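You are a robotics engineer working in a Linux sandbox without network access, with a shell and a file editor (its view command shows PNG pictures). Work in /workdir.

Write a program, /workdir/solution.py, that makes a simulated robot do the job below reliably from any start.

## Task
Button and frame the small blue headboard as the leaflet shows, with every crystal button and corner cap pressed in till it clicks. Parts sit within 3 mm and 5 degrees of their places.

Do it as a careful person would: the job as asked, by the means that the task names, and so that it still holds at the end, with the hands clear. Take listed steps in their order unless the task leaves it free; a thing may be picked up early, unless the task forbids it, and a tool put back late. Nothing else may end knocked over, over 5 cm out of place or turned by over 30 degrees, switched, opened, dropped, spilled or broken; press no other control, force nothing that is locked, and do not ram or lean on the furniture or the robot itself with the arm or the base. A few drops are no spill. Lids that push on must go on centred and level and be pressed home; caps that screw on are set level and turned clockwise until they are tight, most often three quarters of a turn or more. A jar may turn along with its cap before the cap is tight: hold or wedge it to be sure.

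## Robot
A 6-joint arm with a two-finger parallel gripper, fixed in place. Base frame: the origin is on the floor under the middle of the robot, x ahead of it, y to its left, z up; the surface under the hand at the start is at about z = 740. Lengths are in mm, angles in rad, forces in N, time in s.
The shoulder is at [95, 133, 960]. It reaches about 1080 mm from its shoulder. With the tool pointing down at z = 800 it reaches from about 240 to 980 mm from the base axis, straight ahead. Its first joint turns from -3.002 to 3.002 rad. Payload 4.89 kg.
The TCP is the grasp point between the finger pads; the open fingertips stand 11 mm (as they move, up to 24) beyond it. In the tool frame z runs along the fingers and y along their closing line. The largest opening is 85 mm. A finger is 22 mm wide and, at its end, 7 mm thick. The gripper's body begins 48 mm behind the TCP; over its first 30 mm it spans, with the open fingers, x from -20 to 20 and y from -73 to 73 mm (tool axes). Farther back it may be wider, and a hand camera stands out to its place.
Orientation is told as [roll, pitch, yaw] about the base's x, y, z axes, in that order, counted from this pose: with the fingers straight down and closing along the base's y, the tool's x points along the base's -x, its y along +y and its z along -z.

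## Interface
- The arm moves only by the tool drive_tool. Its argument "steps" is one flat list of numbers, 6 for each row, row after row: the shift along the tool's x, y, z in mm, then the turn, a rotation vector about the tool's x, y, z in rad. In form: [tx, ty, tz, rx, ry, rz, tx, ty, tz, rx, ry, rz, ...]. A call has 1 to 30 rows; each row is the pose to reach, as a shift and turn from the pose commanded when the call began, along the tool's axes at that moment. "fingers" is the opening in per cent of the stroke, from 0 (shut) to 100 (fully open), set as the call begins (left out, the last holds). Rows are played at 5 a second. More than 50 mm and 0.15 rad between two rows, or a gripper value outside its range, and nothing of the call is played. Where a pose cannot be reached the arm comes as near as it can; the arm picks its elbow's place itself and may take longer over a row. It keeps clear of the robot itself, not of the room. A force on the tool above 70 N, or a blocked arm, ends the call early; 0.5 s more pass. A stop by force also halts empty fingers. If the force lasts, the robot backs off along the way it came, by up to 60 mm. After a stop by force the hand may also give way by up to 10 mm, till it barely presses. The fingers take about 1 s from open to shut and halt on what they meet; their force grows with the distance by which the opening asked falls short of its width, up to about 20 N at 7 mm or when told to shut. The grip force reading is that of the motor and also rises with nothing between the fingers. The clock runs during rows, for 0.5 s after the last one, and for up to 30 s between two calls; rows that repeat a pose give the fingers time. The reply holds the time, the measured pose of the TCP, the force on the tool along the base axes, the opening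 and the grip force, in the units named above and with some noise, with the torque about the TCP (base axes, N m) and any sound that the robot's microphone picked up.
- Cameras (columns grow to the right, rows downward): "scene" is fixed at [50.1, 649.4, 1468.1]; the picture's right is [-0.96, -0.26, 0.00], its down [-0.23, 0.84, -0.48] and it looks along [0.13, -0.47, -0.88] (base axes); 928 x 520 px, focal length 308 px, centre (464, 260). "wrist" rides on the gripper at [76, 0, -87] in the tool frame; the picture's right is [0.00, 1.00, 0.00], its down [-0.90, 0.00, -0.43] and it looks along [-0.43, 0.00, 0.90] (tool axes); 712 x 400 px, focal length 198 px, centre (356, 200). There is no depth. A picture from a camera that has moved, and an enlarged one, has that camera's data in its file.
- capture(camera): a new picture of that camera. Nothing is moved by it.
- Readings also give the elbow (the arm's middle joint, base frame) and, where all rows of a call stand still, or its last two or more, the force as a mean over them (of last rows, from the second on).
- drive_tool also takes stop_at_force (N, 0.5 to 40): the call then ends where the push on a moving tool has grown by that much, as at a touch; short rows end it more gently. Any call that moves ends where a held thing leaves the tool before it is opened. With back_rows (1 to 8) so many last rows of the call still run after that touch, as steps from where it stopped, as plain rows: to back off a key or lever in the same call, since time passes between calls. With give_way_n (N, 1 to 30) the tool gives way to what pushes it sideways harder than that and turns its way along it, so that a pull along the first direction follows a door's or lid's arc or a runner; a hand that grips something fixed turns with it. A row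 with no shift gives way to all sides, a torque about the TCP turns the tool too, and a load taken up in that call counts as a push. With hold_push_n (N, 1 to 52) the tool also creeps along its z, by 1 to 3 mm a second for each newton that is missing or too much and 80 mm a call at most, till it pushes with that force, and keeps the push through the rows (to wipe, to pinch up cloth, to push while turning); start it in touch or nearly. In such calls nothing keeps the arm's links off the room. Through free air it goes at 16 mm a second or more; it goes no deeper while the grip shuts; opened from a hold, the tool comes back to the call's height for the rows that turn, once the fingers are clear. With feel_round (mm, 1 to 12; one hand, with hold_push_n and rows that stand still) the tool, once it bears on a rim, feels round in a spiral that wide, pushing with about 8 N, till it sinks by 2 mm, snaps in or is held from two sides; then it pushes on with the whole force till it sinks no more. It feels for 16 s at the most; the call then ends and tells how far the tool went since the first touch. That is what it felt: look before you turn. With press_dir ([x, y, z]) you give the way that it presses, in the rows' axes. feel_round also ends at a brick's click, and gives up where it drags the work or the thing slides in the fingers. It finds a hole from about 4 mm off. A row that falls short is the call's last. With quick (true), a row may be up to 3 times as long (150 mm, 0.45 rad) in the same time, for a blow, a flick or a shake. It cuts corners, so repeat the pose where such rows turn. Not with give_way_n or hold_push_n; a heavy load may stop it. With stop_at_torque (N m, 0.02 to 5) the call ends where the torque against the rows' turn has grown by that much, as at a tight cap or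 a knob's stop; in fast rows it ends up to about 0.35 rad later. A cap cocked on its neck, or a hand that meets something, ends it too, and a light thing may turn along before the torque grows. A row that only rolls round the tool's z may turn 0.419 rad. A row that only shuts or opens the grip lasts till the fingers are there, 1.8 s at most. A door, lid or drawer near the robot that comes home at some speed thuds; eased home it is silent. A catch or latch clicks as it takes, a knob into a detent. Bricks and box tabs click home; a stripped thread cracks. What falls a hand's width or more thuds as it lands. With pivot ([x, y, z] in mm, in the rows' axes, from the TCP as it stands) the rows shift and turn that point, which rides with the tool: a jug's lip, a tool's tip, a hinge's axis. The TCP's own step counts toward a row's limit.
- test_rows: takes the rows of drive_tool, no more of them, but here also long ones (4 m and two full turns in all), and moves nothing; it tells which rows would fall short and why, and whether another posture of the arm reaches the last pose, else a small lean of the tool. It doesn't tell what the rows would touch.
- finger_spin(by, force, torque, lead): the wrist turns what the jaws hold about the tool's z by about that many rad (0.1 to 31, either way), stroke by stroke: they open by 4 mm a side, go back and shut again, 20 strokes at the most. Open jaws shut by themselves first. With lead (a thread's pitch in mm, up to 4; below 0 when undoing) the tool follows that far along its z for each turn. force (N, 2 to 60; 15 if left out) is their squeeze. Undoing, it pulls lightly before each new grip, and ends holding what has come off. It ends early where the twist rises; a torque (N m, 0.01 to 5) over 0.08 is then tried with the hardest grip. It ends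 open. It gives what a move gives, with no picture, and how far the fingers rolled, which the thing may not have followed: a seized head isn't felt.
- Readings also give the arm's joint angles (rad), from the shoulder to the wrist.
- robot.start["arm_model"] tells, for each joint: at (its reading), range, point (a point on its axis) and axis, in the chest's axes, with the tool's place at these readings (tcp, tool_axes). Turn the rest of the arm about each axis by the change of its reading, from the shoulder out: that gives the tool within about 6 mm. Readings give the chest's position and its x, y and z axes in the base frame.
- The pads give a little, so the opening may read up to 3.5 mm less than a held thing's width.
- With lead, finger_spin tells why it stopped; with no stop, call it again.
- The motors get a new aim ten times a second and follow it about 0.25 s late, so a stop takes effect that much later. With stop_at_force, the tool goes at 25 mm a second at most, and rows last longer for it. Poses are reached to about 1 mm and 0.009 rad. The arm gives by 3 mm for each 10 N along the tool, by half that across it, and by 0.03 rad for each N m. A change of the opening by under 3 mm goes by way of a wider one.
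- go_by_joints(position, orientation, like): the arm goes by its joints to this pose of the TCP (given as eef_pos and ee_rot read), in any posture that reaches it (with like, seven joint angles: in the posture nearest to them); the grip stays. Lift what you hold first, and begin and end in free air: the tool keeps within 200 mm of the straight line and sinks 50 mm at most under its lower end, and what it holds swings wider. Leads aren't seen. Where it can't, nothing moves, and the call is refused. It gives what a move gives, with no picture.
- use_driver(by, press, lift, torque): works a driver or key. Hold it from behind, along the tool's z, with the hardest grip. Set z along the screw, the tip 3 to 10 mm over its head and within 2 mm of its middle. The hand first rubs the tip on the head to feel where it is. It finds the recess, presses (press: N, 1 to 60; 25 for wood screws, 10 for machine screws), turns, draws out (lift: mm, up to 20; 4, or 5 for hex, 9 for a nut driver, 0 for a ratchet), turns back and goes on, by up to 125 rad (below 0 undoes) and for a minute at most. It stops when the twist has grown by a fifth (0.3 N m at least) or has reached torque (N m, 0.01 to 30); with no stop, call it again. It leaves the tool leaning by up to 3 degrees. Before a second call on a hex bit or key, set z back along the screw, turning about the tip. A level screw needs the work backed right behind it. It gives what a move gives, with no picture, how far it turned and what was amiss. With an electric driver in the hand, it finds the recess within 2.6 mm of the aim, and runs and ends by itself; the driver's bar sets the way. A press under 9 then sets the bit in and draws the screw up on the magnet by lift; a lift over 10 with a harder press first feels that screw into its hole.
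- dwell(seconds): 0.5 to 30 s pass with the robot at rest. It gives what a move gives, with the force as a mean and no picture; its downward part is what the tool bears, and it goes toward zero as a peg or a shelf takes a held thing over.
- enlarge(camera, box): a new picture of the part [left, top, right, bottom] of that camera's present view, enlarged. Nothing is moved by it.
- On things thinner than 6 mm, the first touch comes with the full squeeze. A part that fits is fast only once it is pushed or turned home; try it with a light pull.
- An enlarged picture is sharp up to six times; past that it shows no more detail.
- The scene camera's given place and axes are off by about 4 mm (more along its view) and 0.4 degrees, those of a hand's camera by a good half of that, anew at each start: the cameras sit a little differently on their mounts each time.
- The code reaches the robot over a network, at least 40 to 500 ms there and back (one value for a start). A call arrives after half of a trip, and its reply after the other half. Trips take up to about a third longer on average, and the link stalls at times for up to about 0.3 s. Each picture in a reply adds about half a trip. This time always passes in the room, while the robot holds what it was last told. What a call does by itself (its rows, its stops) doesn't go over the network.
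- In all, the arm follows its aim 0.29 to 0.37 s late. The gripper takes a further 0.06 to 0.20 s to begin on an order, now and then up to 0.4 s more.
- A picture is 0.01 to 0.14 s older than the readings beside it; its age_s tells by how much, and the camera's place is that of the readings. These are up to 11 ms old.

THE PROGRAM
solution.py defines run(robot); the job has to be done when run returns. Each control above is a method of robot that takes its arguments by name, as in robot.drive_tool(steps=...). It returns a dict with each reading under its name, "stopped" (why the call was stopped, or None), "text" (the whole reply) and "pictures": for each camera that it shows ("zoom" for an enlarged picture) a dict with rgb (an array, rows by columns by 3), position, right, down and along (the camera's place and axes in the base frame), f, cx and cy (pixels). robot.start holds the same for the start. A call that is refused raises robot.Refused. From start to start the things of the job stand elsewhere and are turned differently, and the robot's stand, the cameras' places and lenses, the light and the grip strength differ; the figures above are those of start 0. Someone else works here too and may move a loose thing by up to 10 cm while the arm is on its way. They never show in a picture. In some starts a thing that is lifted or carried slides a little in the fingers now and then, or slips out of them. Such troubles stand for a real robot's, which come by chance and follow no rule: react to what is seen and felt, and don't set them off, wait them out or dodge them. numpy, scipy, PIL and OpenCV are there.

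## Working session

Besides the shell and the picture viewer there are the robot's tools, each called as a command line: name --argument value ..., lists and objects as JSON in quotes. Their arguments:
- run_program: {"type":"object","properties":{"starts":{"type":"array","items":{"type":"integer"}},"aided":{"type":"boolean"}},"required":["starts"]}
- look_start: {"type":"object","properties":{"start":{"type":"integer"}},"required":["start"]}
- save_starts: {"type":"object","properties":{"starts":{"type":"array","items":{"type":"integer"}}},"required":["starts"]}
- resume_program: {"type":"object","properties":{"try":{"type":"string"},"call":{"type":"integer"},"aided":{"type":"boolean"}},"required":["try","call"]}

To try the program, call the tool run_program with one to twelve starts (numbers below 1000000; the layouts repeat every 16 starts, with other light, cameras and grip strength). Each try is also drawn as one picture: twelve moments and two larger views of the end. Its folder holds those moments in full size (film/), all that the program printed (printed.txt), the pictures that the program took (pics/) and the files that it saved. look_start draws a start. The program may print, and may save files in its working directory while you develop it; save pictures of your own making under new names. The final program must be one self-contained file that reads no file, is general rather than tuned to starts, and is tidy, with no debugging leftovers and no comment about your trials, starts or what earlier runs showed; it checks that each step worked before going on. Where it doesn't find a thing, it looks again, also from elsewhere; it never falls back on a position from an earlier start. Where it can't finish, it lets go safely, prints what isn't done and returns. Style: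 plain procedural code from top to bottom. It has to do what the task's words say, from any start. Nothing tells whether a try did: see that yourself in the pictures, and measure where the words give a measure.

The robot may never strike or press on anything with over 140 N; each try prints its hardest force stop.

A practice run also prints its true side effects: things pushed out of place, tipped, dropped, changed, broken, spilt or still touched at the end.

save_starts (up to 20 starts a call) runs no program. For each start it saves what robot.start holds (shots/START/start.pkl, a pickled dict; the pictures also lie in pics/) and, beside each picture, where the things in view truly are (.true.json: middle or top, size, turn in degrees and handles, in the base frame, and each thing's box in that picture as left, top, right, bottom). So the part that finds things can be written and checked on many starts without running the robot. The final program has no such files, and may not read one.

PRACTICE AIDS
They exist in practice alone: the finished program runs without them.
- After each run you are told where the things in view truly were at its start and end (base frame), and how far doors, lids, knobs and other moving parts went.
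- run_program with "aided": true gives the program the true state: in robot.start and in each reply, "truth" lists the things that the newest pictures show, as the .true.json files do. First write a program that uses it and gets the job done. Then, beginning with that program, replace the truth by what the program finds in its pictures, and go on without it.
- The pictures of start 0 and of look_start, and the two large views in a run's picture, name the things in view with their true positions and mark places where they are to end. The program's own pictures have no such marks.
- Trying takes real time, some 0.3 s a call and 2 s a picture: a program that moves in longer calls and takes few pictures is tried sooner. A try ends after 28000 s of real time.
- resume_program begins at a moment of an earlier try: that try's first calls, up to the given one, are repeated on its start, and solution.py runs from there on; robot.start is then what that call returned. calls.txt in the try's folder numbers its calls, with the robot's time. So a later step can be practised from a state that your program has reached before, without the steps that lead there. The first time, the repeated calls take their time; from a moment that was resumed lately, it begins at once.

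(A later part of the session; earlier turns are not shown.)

```bash
cd /workdir && ls && wc -l src/* && cat mk.sh && cat src/h_act.py
```

```text
ba.py
before.png
before.py
bl.py
br.py
br2.py
bs.py
build.sh
cal.pkl
cal.py
cal2.py
cal3.npy
cal3.py
data.py
dev.py
e1.py
e2.py
e3.py
e4.py
e5.py
ed2.py
ed3.py
ed4.py
ends.png
ends.py
ev.py
final_v1.py
final_v2.py
h0.pkl
h1.pkl
lg.py
lib0.py
mk.sh
mon.txt
o.png
o0
o1
o2
o2.png
p.out
pics
q1.py
q10.py
q11.py
q12.py
q13.py
q14.py
q15.py
q16.py
q17.py
q18.py
q2.py
q3.py
q4.py
q5.py
q6.py
q7.py
q8.py
q9.py
runs
sheet.py
shots
solution.py
src
src_bak1
src_bak2
src_bak3
start0
sub.py
surv.py
t1.py
t2.py
t3.py
t4.py
t5.py
t6.py
t7.py
t8.py
tidy1.py
two.png
unused.py
viz.py
   222 src/a_core.py
   147 src/b_board.py
   173 src/c_edges.py
   342 src/d_scan.py
   183 src/e_room.py
   104 src/f_look.py
   178 src/g_grasp.py
   473 src/h_act.py
    13 src/x_cal.py
    42 src/x_collect.py
    12 src/x_drop.py
    51 src/x_exp1.py
    83 src/x_exp2.py
    15 src/x_exp3.py
    15 src/x_fault.py
    10 src/x_r1.py
    27 src/x_r2.py
    24 src/x_r3.py
    11 src/x_r4.py
    10 src/x_r5.py
    22 src/x_r6.py
    20 src/x_r7.py
    15 src/x_resume.py
    56 src/z_dev.py
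  2248 total
#!/bin/bash
cd /workdir
if [ "$1" = final ]; then cat src/[a-h]_*.py | grep -v '#DBG' > solution.py; else cat src/[a-h]_*.py src/z_dev.py $1 > solution.py; fi
python3 -c "import ast;ast.parse(open('solution.py').read())"


# ---------------------------------------------------------------- picking and laying down

def touch(w, p, R, force, step=3.0):
    """Go straight towards a pose till the tool meets the given force."""
    move(w, p, R, step, rest=0, stop_at_force=force)


def sink(w, p, R, force):
    """Lower the tool to a pose; where it meets a push, go on from where that has shifted it as long as it gains."""
    touch(w, p, R, force, 2.5)
    for _ in range(4):
        level = w.p[2]
        if not (w.reply["stopped"] and holding(w)) or level < p[2] + 3:
            return
        touch(w, np.r_[w.p[:2], p[2]], w.R, 1.5 * force, 2.5)
        note('    sink', (level - p[2]).round(1), (w.p - p).round(1), w.force) #DBG
        if w.p[2] > level - 1:
            return


def holding(w):
    """Whether the part is still between the fingers."""
    if w.held and (w.opening < w.held.width - 6 or "left the tool" in (w.reply["stopped"] or "")):
        note('SLIPPED', w.held.shape.name, w.p.round(), w.opening, w.reply['stopped']) #DBG
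        print(f"A {w.held.shape.name} slipped out of the fingers; looking for it.")
        w.held, w.lost = None, True
        w.slips.append(np.r_[w.p[:2], w.table + 25])
    return w.held is not None


def held_part(w):
    return SimpleNamespace(shape=w.held.shape, colour=w.held.colour, centre=w.p + w.R @ w.held.offset, R=w.R @ w.held.R,
                           match=0.6, checked=False)


def let_go(w):
    """Open the fingers a little and draw the hand back."""
    set_fingers(w, max(w.opening, 20) + 9)
    w.held = None
    move(w, w.p - w.R[:, 2] * 32 + UP * 8, step=10)


def grip(w, part, grasp):
    """Shut the fingers on a part. Tells whether it is between them; if not, the hand is drawn back."""
    p, R = grasp.p, grasp.R
    if not travel(w, p - R[:, 2] * 50, R, grasp.opening):
        return False
    settle(w, p - R[:, 2] * 50, R)
    view = photo(w, part.centre, 5 if part.shape.drums else 3)
    slides = [R[:, 1], unit(np.cross(R[:, 1], view.position - part.centre))]
    seen = refine([view], part, slides if part.shape.drums else slides[:1], [], (1.0, 0.5, 0.25))
    note('  hover', round(seen.match, 2), ((seen.centre - part.centre) @ R).round(1)) #DBG
    record('hover', w, part=part, views=[view]) #DBG
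    if seen.match < 0.25:
        return False
    shift = np.clip(seen.centre - part.centre, -2.5, 2.5) * [1, 1, 0]
    p, part.centre = p + shift, part.centre + shift
    settle(w, p - R[:, 2] * 24, R)
    touch(w, p, R, 4, 4.0)
    if not w.reply["stopped"]:
        settle(w, p, R)
    note('  down', ((w.p - p) @ R).round(1), w.force, bool(w.reply['stopped'])) #DBG
    if np.linalg.norm(w.p - p) < 4:
        set_fingers(w, 0)
        note('  grip', w.opening, w.force) #DBG
        if w.opening > 9:
            w.held = held_by(part, w.p, w.R)
            w.held.offset[1] = 0.0
            w.held.width = w.opening
            w.held.square = not grasp.rough and abs(w.opening - part.shape.width) < 2
            w.loose = [other for other in w.loose if other is not part]
            return True
        set_fingers(w, grasp.opening)
    move(w, p - R[:, 2] * 50, R, step=12)
    return False


def lift(w):
    """Lift the gripped part. Tells whether it is still in the fingers."""
    move(w, w.p + UP * np.clip(w.table + 57 + w.held.shape.foot - held_part(w).centre[2], 25, 55), step=12)
    return holding(w)


def lay_down(w):
    """Lay the held part on a free place of the table."""
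    for _ in range(3):
        plan = plan_laying(w, w.held)
        if not plan:
            break
        note('  lay', board_place(w, plan.p).round(), 'tilt', np.degrees(tilt_of(plan.orientation)).round(), 'lean', np.degrees(np.arccos(-plan.R[2,2])).round(), 'drop', plan.drop.round(1)) #DBG
        there = travel(w, plan.p + UP * 50, plan.R)
        if there and holding(w):
            settle(w, plan.p + UP * 14, plan.R, 12)
        if there and holding(w):
            touch(w, plan.p, plan.R, 2.5, 2.0)
        if not holding(w):
            return
        if there:
            part = held_part(w)
            note('  laid', (w.p - plan.p).round(1), w.force, bool(w.reply['stopped'])) #DBG
            let_go(w)
            w.loose.append(part)
            return
        note_miss(w, plan.p)
    raise Trouble("there is no free place to lay a part down")


# ---------------------------------------------------------------- fitting a part

def check_hold(w, job):
    """See how a round part sits in the fingers. Tells whether it was made out, and is of the right colour.
    One picture says little of depth, so the part is taken to have slid only downwards unless that fits far worse."""
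    part = held_part(w)
    views = [photo(w, part.centre - UP * 8, 4)]
    x, y, z = w.R.T
    fit = best_shift(views, part.shape, part.centre, part.R, lattice(0.6, (UP, 12), (y, 3)), 0.5)
    fit = refine(views, fit, [UP, y], [], (0.6, 0.3, 0.15))
    centre, shifts = part.centre + y * (y @ (fit.centre - part.centre)), lattice(0.8, (x, 9), (z, 9))
    pitched = best_first([best_shift(views, part.shape, centre, turn(y * pitch) @ part.R, shifts, 0.5)
                          for pitch in np.arange(-7, 8) * 0.07])
    turned = best_first([refine(views, other, w.R.T, [y], (0.6, 0.3, 0.15)) for other in pitched[:3]])[0]
    note('  hold?', round(fit.match, 2), round(turned.match, 2)) if turned.match > 1.1 * fit.match else None #DBG
    fit = turned if turned.match > 1.18 * fit.match else fit
    record('hold', w, part=part, views=views, job=job) #DBG
    report_hold(w, part, fit, views[0], job) #DBG
    if fit.match < 0.35:
        return False
    w.held.offset, w.held.R = (fit.centre - w.p) @ w.R * [1, 0, 1], w.R.T @ fit.R
    if part.shape is BUTTON:
        w.held.colour = colour_of(w, views, fit) or w.held.colour
    return w.held.colour == job.colour


def insert(w, job):
    """Carry the held part to its place and lower it in. Tells whether it went in."""
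    for nudge in job.nudges:
        plan = plan_placing(w, w.held, job, all_solids(w))
        if not plan:
            return False
        p, R = tool_for(w.held, job.centre, plan.orientation)
        if not (travel(w, p + UP * (job.entry + 20), R) and holding(w)):
            return False
        if job.shape.drums:
            if not check_hold(w, job):
                return False
            plan = plan_placing(w, w.held, job, all_solids(w))
            if not plan:
                return False
        p, R = tool_for(w.held, job.centre + job.R[:, :2] @ nudge, plan.orientation)
        if Rotation.from_matrix(w.R.T @ R).magnitude() > 0.2:
            travel(w, p + UP * (job.entry + 20), R)
        settle(w, p + UP * (job.entry + 4), R, 10)
        if holding(w):
            sink(w, p + UP * plan.stop, R, 5 if job.shape.drums else 7)
        if not holding(w):
            return False
        height = held_part(w).centre[2] - job.centre[2]
        note('  insert', nudge, 'height', height.round(1), 'stop', plan.stop, w.force, bool(w.reply['stopped']), w.clicked, 'lean', np.degrees(np.arccos(-R[2,2])).round()) #DBG
        if height < (job.entry - 5 if job.shape.drums else plan.stop + 6):
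            return True
        move(w, w.p + UP * (job.entry + 10 - height), step=6)
        if not holding(w):
            return False
    return False


def press_home(w, job):
    """Look whether the part stands in its place, and press it with the shut fingers. Tells whether it is home."""
    top = job.centre + UP * job.top
    pose = pose_above(w, lambda R: top + UP * 45 - R[:, 2] * tip_reach(0), top, bearing(-w.R[:, 0]), 20)
    if not (pose and travel(w, *pose, opening=0)):
        return False
    R = pose[1]
    if job.shape.drums:
        view = photo(w, job.centre, 5)
        fit = best_shift([view], job.shape, job.centre + UP * 5, job.R, lattice(0.8, (UP, 8), (R[:, 1], 2)), 0.6)
        fit = refine([view], fit, [UP, R[:, 1]], [], (0.5, 0.25))
        record('seated', w, job=job, views=[view]) #DBG
        note('  seated', round(fit.match, 2), (fit.centre - job.centre).round(1)) #DBG
        if fit.match < 0.25:
            return False
    p = top - R[:, 2] * tip_reach(0)
    for force in (14, 26, 36) if job.shape.drums else (8, 16):
        settle(w, p + UP * 16, R)
        touch(w, p - UP * 14, R, force, 2.5)
        height, pressed = w.p[2] - p[2], bool(w.reply["stopped"])
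        note('  press', force, 'height', height.round(1), w.force, pressed, w.clicked) #DBG
        there = pressed and height > -3.5
        if not there or height < 2.5 and (w.clicked or not job.shape.drums):
            break
    move(w, p + UP * 45, R, step=15)
    return there and height < (2.5 if w.clicked or not job.shape.drums else 1.3)


def suits(part, job):
    return part.shape is job.shape and part.colour in (job.colour, None)


def next_part(w, job, doubt):
    """The listed part that is most likely to do; in doubt also one whose colour was only seen from afar."""
    def rank(part):
        return 2.0 * (part.colour != job.colour) + 0.1 * tilt_of(part.R) + 0.25 * misses_at(w, part.centre) - part.match

    parts = [part for part in w.loose if suits(part, job) or doubt and part.shape is job.shape and not part.checked]
    return min(parts, key=rank, default=None)


def in_the_way(w, part, job):
    """The loose part that keeps the hand from the best grasp of another one, or None."""
    grasp = plan_grasp(w, part, standing_solids(w), job)
    others = [other for other in w.loose if other is not part and misses_at(w, other.centre) < 3]
    if not (grasp and others):
        return None
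    rooms = [clearance(w, grasp.p[None], grasp.R[None], grasp.opening, solids_of([other]))[0] for other in others]
    return others[np.argmin(rooms)] if min(rooms) < 1.5 else None


def on_the_place(w, job):
    """A loose part that lies where the job's part is to go, or None."""
    span = job.centre + np.linspace(-1, 1, 15)[:, None] * job.R[:, 0] * job.shape.radius
    for part in w.loose:
        if part.centre[2] > w.table + 25 and min(distance_to(piece, span).min() for piece in solids_of([part])) < 22:
            return part


def joints_of(part):
    """Where a part meets its socket or dowels: the middle of a round part, the two holes of a rail."""
    alongs = [0] if part.shape.drums else [14 - part.shape.radius, part.shape.radius - 14]
    return part.centre + np.outer(alongs, part.R[:, 0])


def stands_in(part, job):
    """Whether a part stands upright in the job's socket or on its dowels."""
    apart = np.linalg.norm((joints_of(part)[:, None] - joints_of(job))[..., :2], axis=-1).min(1).max()
    return apart < 4 and part.R[2, 2] > 0.95 and joints_of(part)[:, 2].max() < job.centre[2] + job.entry - 4


def aim_anew(w, job):
    """The headboard has play in its jig: see where the job's socket or dowels are now. Tells whether they are bare."""
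    mark, height = (SOCKET, SOCKET_HEIGHT) if job.shape is BUTTON else (dowel_shape(job.entry), DOWEL_HEIGHT)
    seen = []
    for place in joints_of(job) * [1, 1, 0] + UP * (w.table + height):
        views = look_from(w, place, 200, 5, w.board[3] + np.pi / 2)
        if not views:
            return False
        fit = best_shift(views, mark, place, np.eye(3), lattice(0.7, ((1, 0, 0), 8), ((0, 1, 0), 8)), 0.5)
        fit = refine(views, fit, np.eye(3)[:2], [], (0.5, 0.25, 0.12))
        note('  aim', mark.name, round(fit.match, 2), (fit.centre - place).round(1)) #DBG
        record('aim', w, job=job, views=views) #DBG
        if fit.match < 0.5:
            return False
        seen.append(fit.centre)
    job.centre = np.r_[np.mean(seen, 0)[:2], job.centre[2]]
    if not job.shape.drums:
        job.R = turn(UP * bearing(seen[1] - seen[0]))
    return True


def part_in_place(w, job):
    """The button or cap that stands in the job's place already, or None."""
    views = [view for side in (-65, 65) for view in look_from(w, job.centre, 200, 4, w.board[3] + np.pi / 2, side)]
    if not views:
        return None
    shifts = lattice(1.0, ((1, 0, 0), 4), ((0, 1, 0), 4), (UP, 6))
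    fit = refine(views, best_shift(views, job.shape, job.centre + UP * 5, job.R, shifts, 0.7), np.eye(3), [])
    fit.colour = colour_of(w, views, fit) if job.shape is BUTTON else None
    note('  in place?', round(fit.match, 2), (fit.centre - job.centre).round(1), fit.colour) #DBG
    record('place', w, job=job, views=views) #DBG
    return fit if fit.match > 0.42 and stands_in(fit, job) else None


def sits_fast(w, part, job):
    """Try a part that gave no click with a light pull. If it comes out, it is laid on the table."""
    grasp = plan_grasp(w, part, all_solids(w))
    if not (grasp and grip(w, part, grasp)):
        return False
    start = w.p
    touch(w, start + UP * 8, w.R, 2.5, 1.0)
    note('  pull', (w.p - start).round(1), w.force, w.reply['stopped']) #DBG
    if holding(w) and w.reply["stopped"]:
        move(w, start, step=2)
        let_go(w)
        return part.centre[2] < job.centre[2] + 1.5
    if holding(w) and lift(w):
        lay_down(w)
    return False


def finish_in_place(w, job):
    """After an attempt that failed, look at the place, and press home a button or cap that stands in it after all."""
    if aim_anew(w, job) or not job.shape.drums:
        return False
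    part = part_in_place(w, job)
    return part is not None and suits(part, job) and (press_home(w, job) or sits_fast(w, part, job))


def push_out(w, part, stroke):
    """Slide a part along with the shut fingers."""
    note_miss(w, part.centre, stroke.R)
    if not travel(w, stroke.start + UP * 50, stroke.R, 0):
        return
    settle(w, stroke.start + UP * 34, stroke.R)
    touch(w, stroke.start, stroke.R, 4, 4.0)
    note('  push', board_place(w, stroke.start).round(), board_place(w, stroke.goal).round(), (w.p - stroke.start).round(1), bool(w.reply['stopped'])) #DBG
    if not w.reply["stopped"]:
        touch(w, stroke.goal, stroke.R, 7, 4.0)
        note('  pushed', (w.p - stroke.goal).round(1), bool(w.reply['stopped'])) #DBG
        way = unit(stroke.goal - stroke.start)
        part.centre = part.centre + way * max(0, (w.p - part.centre) @ way + part.shape.radius + 10)
        move(w, w.p - way * 4, stroke.R)
    move(w, w.p + UP * 50, stroke.R, step=12)


def drag_out(w, part):
    """Draw a rail sideways, away from what lies against it, with the shut fingers pressed on its top."""
    note_miss(w, part.centre)
    solids, across = all_solids(w, part), unit(np.cross(UP, part.R[:, 0]))
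    line = part.centre + np.linspace(-1, 1, 25)[:, None] * part.R[:, 0] * part.shape.radius

    def room_towards(way):
        places = np.vstack([line + way * 15, line + way * 30])
        return np.min([distance_to(piece, places) for piece in solids], 0).clip(0, 30).sum()

    way = max((across, -across), key=room_towards)
    top = part.centre + UP * depth_below(part.shape, part.R[:, 2]) - way * 3
    pose = pose_above(w, lambda R: top + UP * 45 - R[:, 2] * tip_reach(0), top, bearing(part.R[:, 0]), 20)
    if not (pose and travel(w, *pose, opening=0)):
        return
    p, R = pose
    settle(w, p - UP * 33, R)
    touch(w, p - UP * 55, R, 4, 2.5)
    note('  drag', board_place(w, top).round(), (w.p - p).round(1), w.force) #DBG
    if w.reply["stopped"]:
        move(w, w.p + way * 24, R, step=2, rest=0, hold_push_n=5)
        note('  dragged', (w.p - p).round(1), w.force, w.reply['stopped']) #DBG
        part.centre = part.centre + way * 18
    move(w, w.p + UP * 45, R, step=12)


def move_aside(w, part):
    """Put a part elsewhere on the table; where there is no sure grasp, slide it into the open or grip it anyhow."""
    solids, misses = all_solids(w, part), misses_at(w, part.centre)
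    grasp = plan_grasp(w, part, solids) or plan_grasp(w, part, solids, rough=True)
    slide = not grasp or grasp.rough != (misses % 3 == 2)
    stroke = plan_push(w, part) if part.shape.drums and slide else None
    if stroke:
        push_out(w, part, stroke)
    elif not (grasp or part.shape.drums):
        drag_out(w, part)
    elif grasp and grip(w, part, grasp) and lift(w):
        lay_down(w)
    else:
        note_miss(w, part.centre, grasp and grasp.R)


def put_in(w, job):
    """Fit the held part, or else get it out of the fingers. Tells whether it is home."""
    w.clicked = False
    if insert(w, job):
        let_go(w)
        if press_home(w, job):
            return True
        w.lost = True
    elif holding(w):
        lay_down(w)
    return finish_in_place(w, job)


def fit_part(w, job):
    """Find a part for a place and fit it there, whatever way it lies."""
    surveys, attempts, w.clicked = w.surveys, 0, False
    for _ in range(60):
        if attempts == 10:
            break
        part = next_part(w, job, w.surveys > surveys)
        if part is None and not w.lost and w.hints and job.shape.drums:
            note(' hint') #DBG
            look_around(w, w.hints[0])
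            note_miss(w, w.hints.pop(0))
            continue
        if w.lost or part is None:
            if w.surveys > surveys + (4 if part is None else 8):
                break
            w.lost = False
            survey(w)
            continue
        stray = on_the_place(w, job)
        part = look_closely(w, stray or part)
        if part is None or not (stray or suits(part, job)):
            continue
        if not suits(part, job):
            move_aside(w, part)
            continue
        if stands_in(part, job) and misses_at(w, part.centre) % 2 == 0:
            note('  fallen in') #DBG
            w.loose = [other for other in w.loose if other is not part]
            if press_home(w, job):
                return
            note_miss(w, part.centre)
            w.loose.append(part)
            continue
        grasp = plan_grasp(w, part, all_solids(w, part), job if part.colour == job.colour else None)
        report_grasp(w, part, grasp) #DBG
        if grasp is None:
            other = in_the_way(w, part, job)
            other = look_closely(w, other) if other else part
            if other:
                move_aside(w, other)
            continue
        if not (grip(w, part, grasp) and lift(w)):
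            note_miss(w, part.centre, grasp.R)
            w.lost = w.lost or not part.shape.drums
            continue
        if not (grasp.direct and w.held.square):
            lay_down(w)
            continue
        attempts += 1
        if put_in(w, job):
            w.lost = False
            return
    raise Trouble(f"no {job.name} could be fitted")


# ---------------------------------------------------------------- the job

# The leaflet's steps in their order: the part, its colour, its place and turn on the headboard, its height above the
# table, how far its top stands above that, and how far above home it meets its socket or dowel.
STEPS = ([(BUTTON, "amber", seat, 0, 34.5, 6.5, 14) for seat in AMBER_SEATS]
         + [(BUTTON, "clear", seat, 0, 34.5, 6.5, 14) for seat in CLEAR_SEATS]
         + [(LONG_RAIL, None, (0, v), 0, 24, 12, 34) for v in (111, -111)]
         + [(SHORT_RAIL, None, (u, 0), np.pi / 2, 24, 12, 22) for u in (-156, 156)]
         + [(CAP, None, dowel, 0, 44.5, 8.5, 10) for dowel in DOWELS])


def name_of(shape, colour):
    return f"{colour} {shape.name}" if colour else shape.name


def make_job(w, shape, colour, place, yaw, height, top, entry):
    """A step in the base frame, with the small shifts to try where the part does not go in at once."""
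    ring = [(0, 0), (0, 0)] + [tuple(1.8 * heading(angle)[:2]) for angle in np.arange(5) * 2 * np.pi / 5]
    line = [(along, 0) for along in (0, 1.3, -1.3, 2.8, -2.8, 4.5, -4.5)]
    return SimpleNamespace(name=name_of(shape, colour), shape=shape, colour=colour,
                           centre=on_board(w.board, place, height - SOCKET_HEIGHT), R=turn(UP * (w.board[3] + yaw)),
                           top=top, entry=entry, nudges=ring if shape.drums else line)


def withdraw(w):
    """Set down whatever is still held, and take the open hand up and away from the work."""
    if holding(w):
        touch(w, np.r_[w.p[:2], w.table + 20], w.R, 3)
        let_go(w)
    if w.board is not None:
        travel(w, on_board(w.board, (0, -130), 230), hand(w.board[3] + np.pi / 2), 85)


def run(robot):
    w = begin(robot)
    try:
        find_board(w)
        survey(w)
        for step in STEPS:
            note('JOB', len(w.fixed), name_of(*step[:2]), w.reply['clock']) #DBG
            job = make_job(w, *step)
            fit_part(w, job)
            w.fixed.append(job)
        print("The headboard is buttoned and framed.")
    except (Trouble, robot.Refused) as trouble:
        left = Counter(name_of(*step[:2]) for step in STEPS[len(w.fixed):])
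        print(f"Not finished: {trouble}. Still to fit:", ", ".join(f"{count} x {name}" for name, count in left.items()))
    withdraw(w)
```

```bash
cd /workdir && cat src/a_core.py src/z_dev.py src/x_fault.py; ls runs | tail -8; cat sub.py ends.py
```

```text
"""Button and frame the small headboard: amber buttons, clear buttons, long rails, short rails, caps."""
from collections import Counter
from types import SimpleNamespace

import cv2
import numpy as np
from scipy.optimize import least_squares
from scipy.spatial.transform import Rotation

UP = np.array([0.0, 0.0, 1.0])
TOOL_DOWN = np.diag([-1.0, 1.0, -1.0])
GIVE = np.array([0.15, 0.15, 0.3])      # mm per N along the tool's axes


class Trouble(Exception):
    """A step that cannot be finished."""


# ---------------------------------------------------------------- geometry

def unit(v):
    return v / np.maximum(np.linalg.norm(v, axis=-1, keepdims=True), 1e-9)


def turn(vector):
    return Rotation.from_rotvec(vector).as_matrix()


def heading(angle):
    angle = np.asarray(angle, float)
    return np.stack([np.cos(angle), np.sin(angle), 0 * angle], -1)


def bearing(v):
    return np.arctan2(v[..., 1], v[..., 0])


def wrap(angle, period=2 * np.pi):
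    return (angle + period / 2) % period - period / 2


def hand(yaw, lean=0.0):
    """Tool axes with the jaws level; a positive lean tips the fingers towards the camera's side."""
    return turn(UP * yaw) @ turn([0.0, lean, 0.0]) @ TOOL_DOWN


def tip_reach(opening):
    """How far the fingertips stand beyond the TCP."""
    return np.sqrt(57.1 ** 2 - (opening / 2 - 4.9) ** 2) - 32.5


# ---------------------------------------------------------------- arm

def measure_arm(model, chest):
    """Link lengths of the arm from its joint axes."""
    point = np.array(model["point"])[[0, 1, 3, 4, 5, 6]] + chest
    normal = np.array(model["axis"][1])
    tcp = np.array(model["tcp"]) + chest
    tool_z = np.array(model["tool_axes"][2])

    def in_plane(v):
        return np.linalg.norm(v - normal * (v @ normal))

    tool = (tcp - point[4]) @ tool_z
    wrist = tcp - tool_z * tool
    return SimpleNamespace(base=point[0], upper=in_plane(point[2] - point[1]), fore=in_plane(point[3] - point[2]),
                           side=(wrist - point[0]) @ normal, neck=in_plane(wrist - point[3]), tool=tool,
                           spin_limit=model["range"][6][1])


def solve_arm(arm, p, R):
    """Posture for tool poses: reach to spare, the last joint's angle and places along the wrist."""
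    x, z = R[..., :, 0], R[..., :, 2]
    wrist = p - arm.tool * z
    flat = wrist - arm.base
    swing = bearing(flat) - np.arcsin(np.clip(arm.side / np.hypot(flat[..., 0], flat[..., 1]), -1, 1))
    normal = heading(swing + np.pi / 2)
    out = unit(np.cross(z, normal))
    knuckle = wrist - arm.neck * out
    span = np.linalg.norm(knuckle - arm.side * normal - arm.base, axis=-1)
    spin = np.arctan2(np.sum(np.cross(out, -x) * z, -1), np.sum(-x * out, -1))
    return SimpleNamespace(spare=arm.upper + arm.fore - span, spin=spin, out=out, wrist=wrist, knuckle=knuckle,
                           normal=normal)


def spun(arm, p, z, spin):
    """Tool axes with the given z and the given angle of the last joint."""
    out = solve_arm(arm, p, np.stack([z, z, z], -1)).out
    x = -turn(z * spin) @ out
    return np.stack([x, np.cross(z, x), z], -1)


def take_reading(w, reply):
    """Keep the newest readings, and whether a part has clicked home and not popped out again."""
    w.reply = reply
    w.p = np.array(reply["eef_pos"], float)
    w.R = Rotation.from_euler("xyz", reply["ee_rot"]).as_matrix() @ TOOL_DOWN
    w.force = np.array(reply["wrist_force"], float)
    w.opening = reply["opening"]
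    sounds = " ".join(line for line in reply["text"].splitlines() if "heard" in line)
    w.clicked = (w.clicked or "snap" in sounds or "click" in sounds) and "pop" not in sounds
    return reply


def drive(w, poses, opening=None, **options):
    """Play poses given in the base frame as rows; rows count from the commanded pose, which a push shifts."""
    if opening is not None:
        options["fingers"] = float(np.clip(opening / 0.85, 0, 100))
    for first in range(0, len(poses), 30):
        start_p, start_R = (w.p, w.R) if first == 0 else poses[first - 1]
        if first == 0 and np.linalg.norm(w.force) > 5:
            start_p = w.p - w.R @ (GIVE * (w.force @ w.R))
        rows = [np.r_[(p - start_p) @ start_R, Rotation.from_matrix(start_R.T @ R).as_rotvec()]
                for p, R in poses[first:first + 30]]
        reply = take_reading(w, w.robot.drive_tool(steps=[float(v) for v in np.ravel(rows)], **options))
        if reply["stopped"]:
            break
    return reply


def path(w, start, goal, step=40.0, swing=0.13):
    """Poses on a straight line; the tool rolls the way round that its last joint allows."""
    (p0, R0), (p1, R1) = start, goal
    spin0, spin1 = solve_arm(w.arm, p0, R0).spin, solve_arm(w.arm, p1, R1).spin
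    count = max(1, int(np.ceil(np.linalg.norm(p1 - p0) / step)))
    while True:
        poses = []
        for t in np.arange(1, count + 1) / count:
            p = p0 + t * (p1 - p0)
            poses.append((p, spun(w.arm, p, unit(R0[:, 2] + t * (R1[:, 2] - R0[:, 2])), spin0 + t * (spin1 - spin0))))
        turns = Rotation.from_matrix([R0] + [R for _, R in poses])
        largest = (turns[:-1].inv() * turns[1:]).magnitude().max()
        if largest <= swing:
            return poses
        count = int(np.ceil(count * largest / swing * 1.02))


def move(w, p, R=None, step=40.0, swing=0.13, rest=1, **options):
    poses = path(w, (w.p, w.R), (np.asarray(p, float), w.R if R is None else R), step, swing)
    return drive(w, poses + poses[-1:] * rest, **options)


def set_fingers(w, opening):
    return drive(w, [(w.p, w.R)] * 3, opening=opening)


# ---------------------------------------------------------------- pictures

def project(view, points):
    local = (points - view.position) @ view.axes
    return view.centre + view.f * local[..., :2] / np.maximum(local[..., 2:], 1.0)


def sight_lines(view, pixels):
    flat = (np.asarray(pixels, float) - view.centre) / view.f
    return np.concatenate([flat, np.ones_like(flat[..., :1])], -1) @ view.axes.T


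def on_level(view, pixels, z):
    lines = sight_lines(view, pixels)
    return view.position + lines * ((z - view.position[2]) / lines[..., 2:])


def as_view(picture):
    return SimpleNamespace(rgb=np.asarray(picture["rgb"]).astype(np.float32),
                           position=np.array(picture["position"], float),
                           axes=np.stack([picture["right"], picture["down"], picture["along"]], 1).astype(float),
                           f=float(picture["f"]), centre=np.array([picture["cx"], picture["cy"]]) - 0.5)


def remounted(view, error):
    """The view with the camera's mounting error (shift and turn in its own axes) put right."""
    return SimpleNamespace(**{**vars(view), "position": view.position + view.axes @ error[:3],
                              "axes": view.axes @ turn(error[3:6])})


def sample(image, pixels):
    grid = np.asarray(pixels, np.float32)
    flat = grid.reshape(-1, grid.shape[-2], 2) if grid.ndim > 2 else grid[None]
    values = cv2.remap(image, flat[..., 0], flat[..., 1], cv2.INTER_LINEAR, borderMode=cv2.BORDER_REPLICATE)
    return values.reshape(grid.shape[:-1] + image.shape[2:])


def in_picture(view, pixels, border=2):
    height, width = view.rgb.shape[:2]
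    return np.all((pixels >= border) & (pixels < np.array([width, height]) - border), -1)


def photo(w, target=None, zoom=1.0):
    """A picture of the hand's camera, enlarged around a point of the room."""
    lens = w.lens
    if target is None:
        picture = w.robot.capture(camera="wrist")["pictures"]["wrist"]
    else:
        now = SimpleNamespace(position=w.p + w.R @ lens.position, axes=w.R @ lens.axes, f=lens.f, centre=lens.centre)
        size = lens.size / zoom
        corner = np.clip(project(now, np.asarray(target, float)) - size / 2, 0, lens.size - size)
        box = [float(v) for v in np.r_[corner, corner + size]]
        picture = w.robot.enlarge(camera="wrist", box=box)["pictures"]["zoom"]
    view = remounted(as_view(picture), w.mount_error) #DBG
    view.n, view.truth = w.robot.n, _truth.get('now') #DBG
    return view #DBG
    return remounted(as_view(picture), w.mount_error)


def camera_pose(w, target, R, distance):
    """TCP place from which the camera sees the target clear of the fingers."""
    return target - R @ (w.lens.position + distance * np.array([-0.09, 0.0, 1.0]))


def begin(robot):
    """All that is known of the robot and the room; the steps hand it on as w."""
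    w = SimpleNamespace(robot=robot, mount_error=np.zeros(6), board=None, holder=None, leaflet=None, table_low=None,
                        loose=[], fixed=[], missed=[], hints=[], slips=[], held=None, clicked=False, lost=False,
                        surveys=0)
    take_reading(w, robot.start)
    w.arm = measure_arm(robot.start["arm_model"], np.array(robot.start["chest position"], float))
    view = as_view(robot.start["pictures"]["wrist"])
    w.lens = SimpleNamespace(position=(view.position - w.p) @ w.R, axes=w.R.T @ view.axes, f=view.f, centre=view.centre,
                             size=np.array(view.rgb.shape[1::-1], float))
    return w



import time as _time, pickle as _pickle
_truth = {}
_t0 = _time.time()
def note(*a):
    print(*[str(x).replace('np.float64','') for x in a], flush=True)
class _Spy:
    def __init__(s, robot): s.r = robot; s.start = robot.start; s.Refused = robot.Refused; s.n = 0
    def __getattr__(s, name):
        f = getattr(s.r, name)
        def call(**k):
            if s.n > 1700: raise SystemExit('call limit')
            r = f(**k); s.n += 1
            if r.get('truth'):
                _truth['now'] = r['truth']; _truth.setdefault('all', []).extend(r['truth'])
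            t = r['text']
            if 'heard' in t and 'snap' not in t: note('   HEARD', [l for l in t.split('\n') if 'heard' in l])
            if r['stopped'] and 'as much as was asked' not in r['stopped']: note('   STOP', s.n, r['stopped'][:100])
            return r
        return call
def _tc(f): return f.centre - (7 if f.shape is BUTTON else 0) * f.R[:, 2]
def _desc(w, f, pool):
    s = '%s%s %s t%d m%.2f' % ((f.colour or '?')[:2] if f.shape is BUTTON else '', f.shape.name[:3], board_place(w, f.centre).round().astype(int), np.degrees(tilt_of(f.R)), f.match)
    pool = [t for t in pool if any(k in t['name'] for k in ('crystal', 'cap', 'rail'))]
    if pool:
        t = min(pool[::-1], key=lambda t: np.linalg.norm(_tc(f) - t['centre'])); e = _tc(f) - t['centre']
        bad = np.linalg.norm(e) > 4 or abs(np.degrees(tilt_of(f.R)) - t['tilt']) > 12 or f.shape.name[:3] not in t['name'] or (f.colour or '') not in t['name']
        s += (' FALSE' if np.linalg.norm(e) > 15 else ' WRONG(%s t%d %s)' % (t['name'][:6], t['tilt'], e.round(1))) if bad else ' e%s' % e.round(1)
    return s
def report_survey(w):
    pool = _truth.pop('all', [])
    note('SURVEY call', w.robot.n, 'table', w.table_low, w.table_high, 'holder', w.holder and board_place(w, w.holder.centre).round(), 'leaflet', w.leaflet and board_place(w, w.leaflet.centre).round())
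    note('   hints', [board_place(w, p).round() for p in w.hints])
    for f in w.loose: note('   ', _desc(w, f, pool), 'g%.2f b%.2f f%.2f' % (getattr(f, 'glitter', 0), getattr(f, 'blue', 0), getattr(f, 'free', 0)))
def report_look(w, part, found):
    pool = _truth.pop('all', [])
    note(' look', w.robot.n, board_place(w, part.centre).round(), ' | '.join(_desc(w, f, pool) for f in found))
def report_grasp(w, part, g):
    note('  grasp', g and ('direct' if g.direct else 'aside', 'lean %d T %d open %d room %.1f' % (np.degrees(np.arccos(min(1, -g.R[2, 2]))), np.degrees(np.arccos(np.clip(-g.R[:, 2] @ part.R[:, 2], -1, 1))), g.opening, g.room)))
def report_hold(w, part, fit, view, job):
    note('  hold', w.robot.n, round(fit.match, 2), ((fit.centre - part.centre) @ w.R).round(1), np.degrees((fit.R[:, 2] - part.R[:, 2]) @ w.R).round(1), _desc(w, SimpleNamespace(**vars(fit), colour=part.colour), _truth.get('now', [])).split(' ', 1)[1])
class _P(_pickle.Pickler):
    def persistent_id(s, o):
        if isinstance(o, SimpleNamespace):
            if hasattr(o, 'rgb') and hasattr(o, 'n'): return ('view', o.n, o.truth)
            for k in ('BUTTON', 'CAP', 'LONG_RAIL', 'SHORT_RAIL', 'HOLDER', 'LEAFLET'):
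                if o is globals()[k]: return ('shape', k)
def record(kind, w, **more):
    with open('events.pkl', 'ab') as f:
        _P(f).dump(dict(kind=kind, n=w.robot.n, w=SimpleNamespace(**{k: v for k, v in vars(w).items() if k not in ('robot', 'reply')}), **more))
_run = run
def run(robot):
    _run(_Spy(robot)); note('real', round(_time.time() - _t0), 'cpu', round(_time.process_time())); print(' ' * 3000 + 'end')

def list_jobs(w): return [make_job(w, *s) for s in STEPS]
_press, _mk, _calls = press_home, make_job, Counter()
def press_home(w, job):
    k = len(w.fixed); _calls[k] += 1
    if k in (1, 14) and _calls[k] <= 2:
        note('FAULT press result hidden', _press(w, job)); return False
    if k in (2, 15) and _calls[k] <= 2:
        note('FAULT press skipped'); return False
    if k in (3,) and _calls[k] <= 1:
        note('FAULT press skipped once'); return False
    return _press(w, job)
def make_job(w, *step):
    job = _mk(w, *step); k = len(w.fixed)
    if k in (5, 11, 12, 16):
        job.centre = job.centre + job.R[:, 1] * (3.2 if k == 16 else 4.6); job.nudges = job.nudges[:4]; note('FAULT place shifted')
    return job
032_start112
032_start127
032_start128
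032_start3
032_start7
033_start127
033_start128
033_start3
def sub(f, a, b):
    f='/workdir/src/'+f; s=open(f).read(); assert s.count(a)==1, (f,a,s.count(a)); open(f,'w').write(s.replace(a,b))
import sys,glob,json,cv2,numpy as np
tiles=[]
for d in sys.argv[1:]:
    im=cv2.imread(sorted(glob.glob(d+'/film/*.png'))[-1])
    b=im.astype(float)+4
    m=((b[...,0]>1.5*b[...,2])&(b[...,0]>1.2*b[...,1])).astype(np.uint8)
    m=cv2.morphologyEx(m,cv2.MORPH_CLOSE,np.ones((15,15)))
    n,l,s,c=cv2.connectedComponentsWithStats(m); k=1+s[1:,4].argmax(); x,y=c[k]
    r=int(max(s[k,2],s[k,3])*0.85)
    t=cv2.getRectSubPix(im,(2*r,2*r),(float(x),float(y)))
    t=cv2.resize(t,(440,440),interpolation=cv2.INTER_CUBIC)
    cv2.putText(t,d.split('start')[-1],(5,25),0,0.8,(0,0,255),2); tiles.append(t)
while len(tiles)%3: tiles.append(np.zeros_like(tiles[0]))
cv2.imwrite('ends.png',np.vstack([np.hstack(tiles[i:i+3]) for i in range(0,len(tiles),3)]))
print(im.shape)
```

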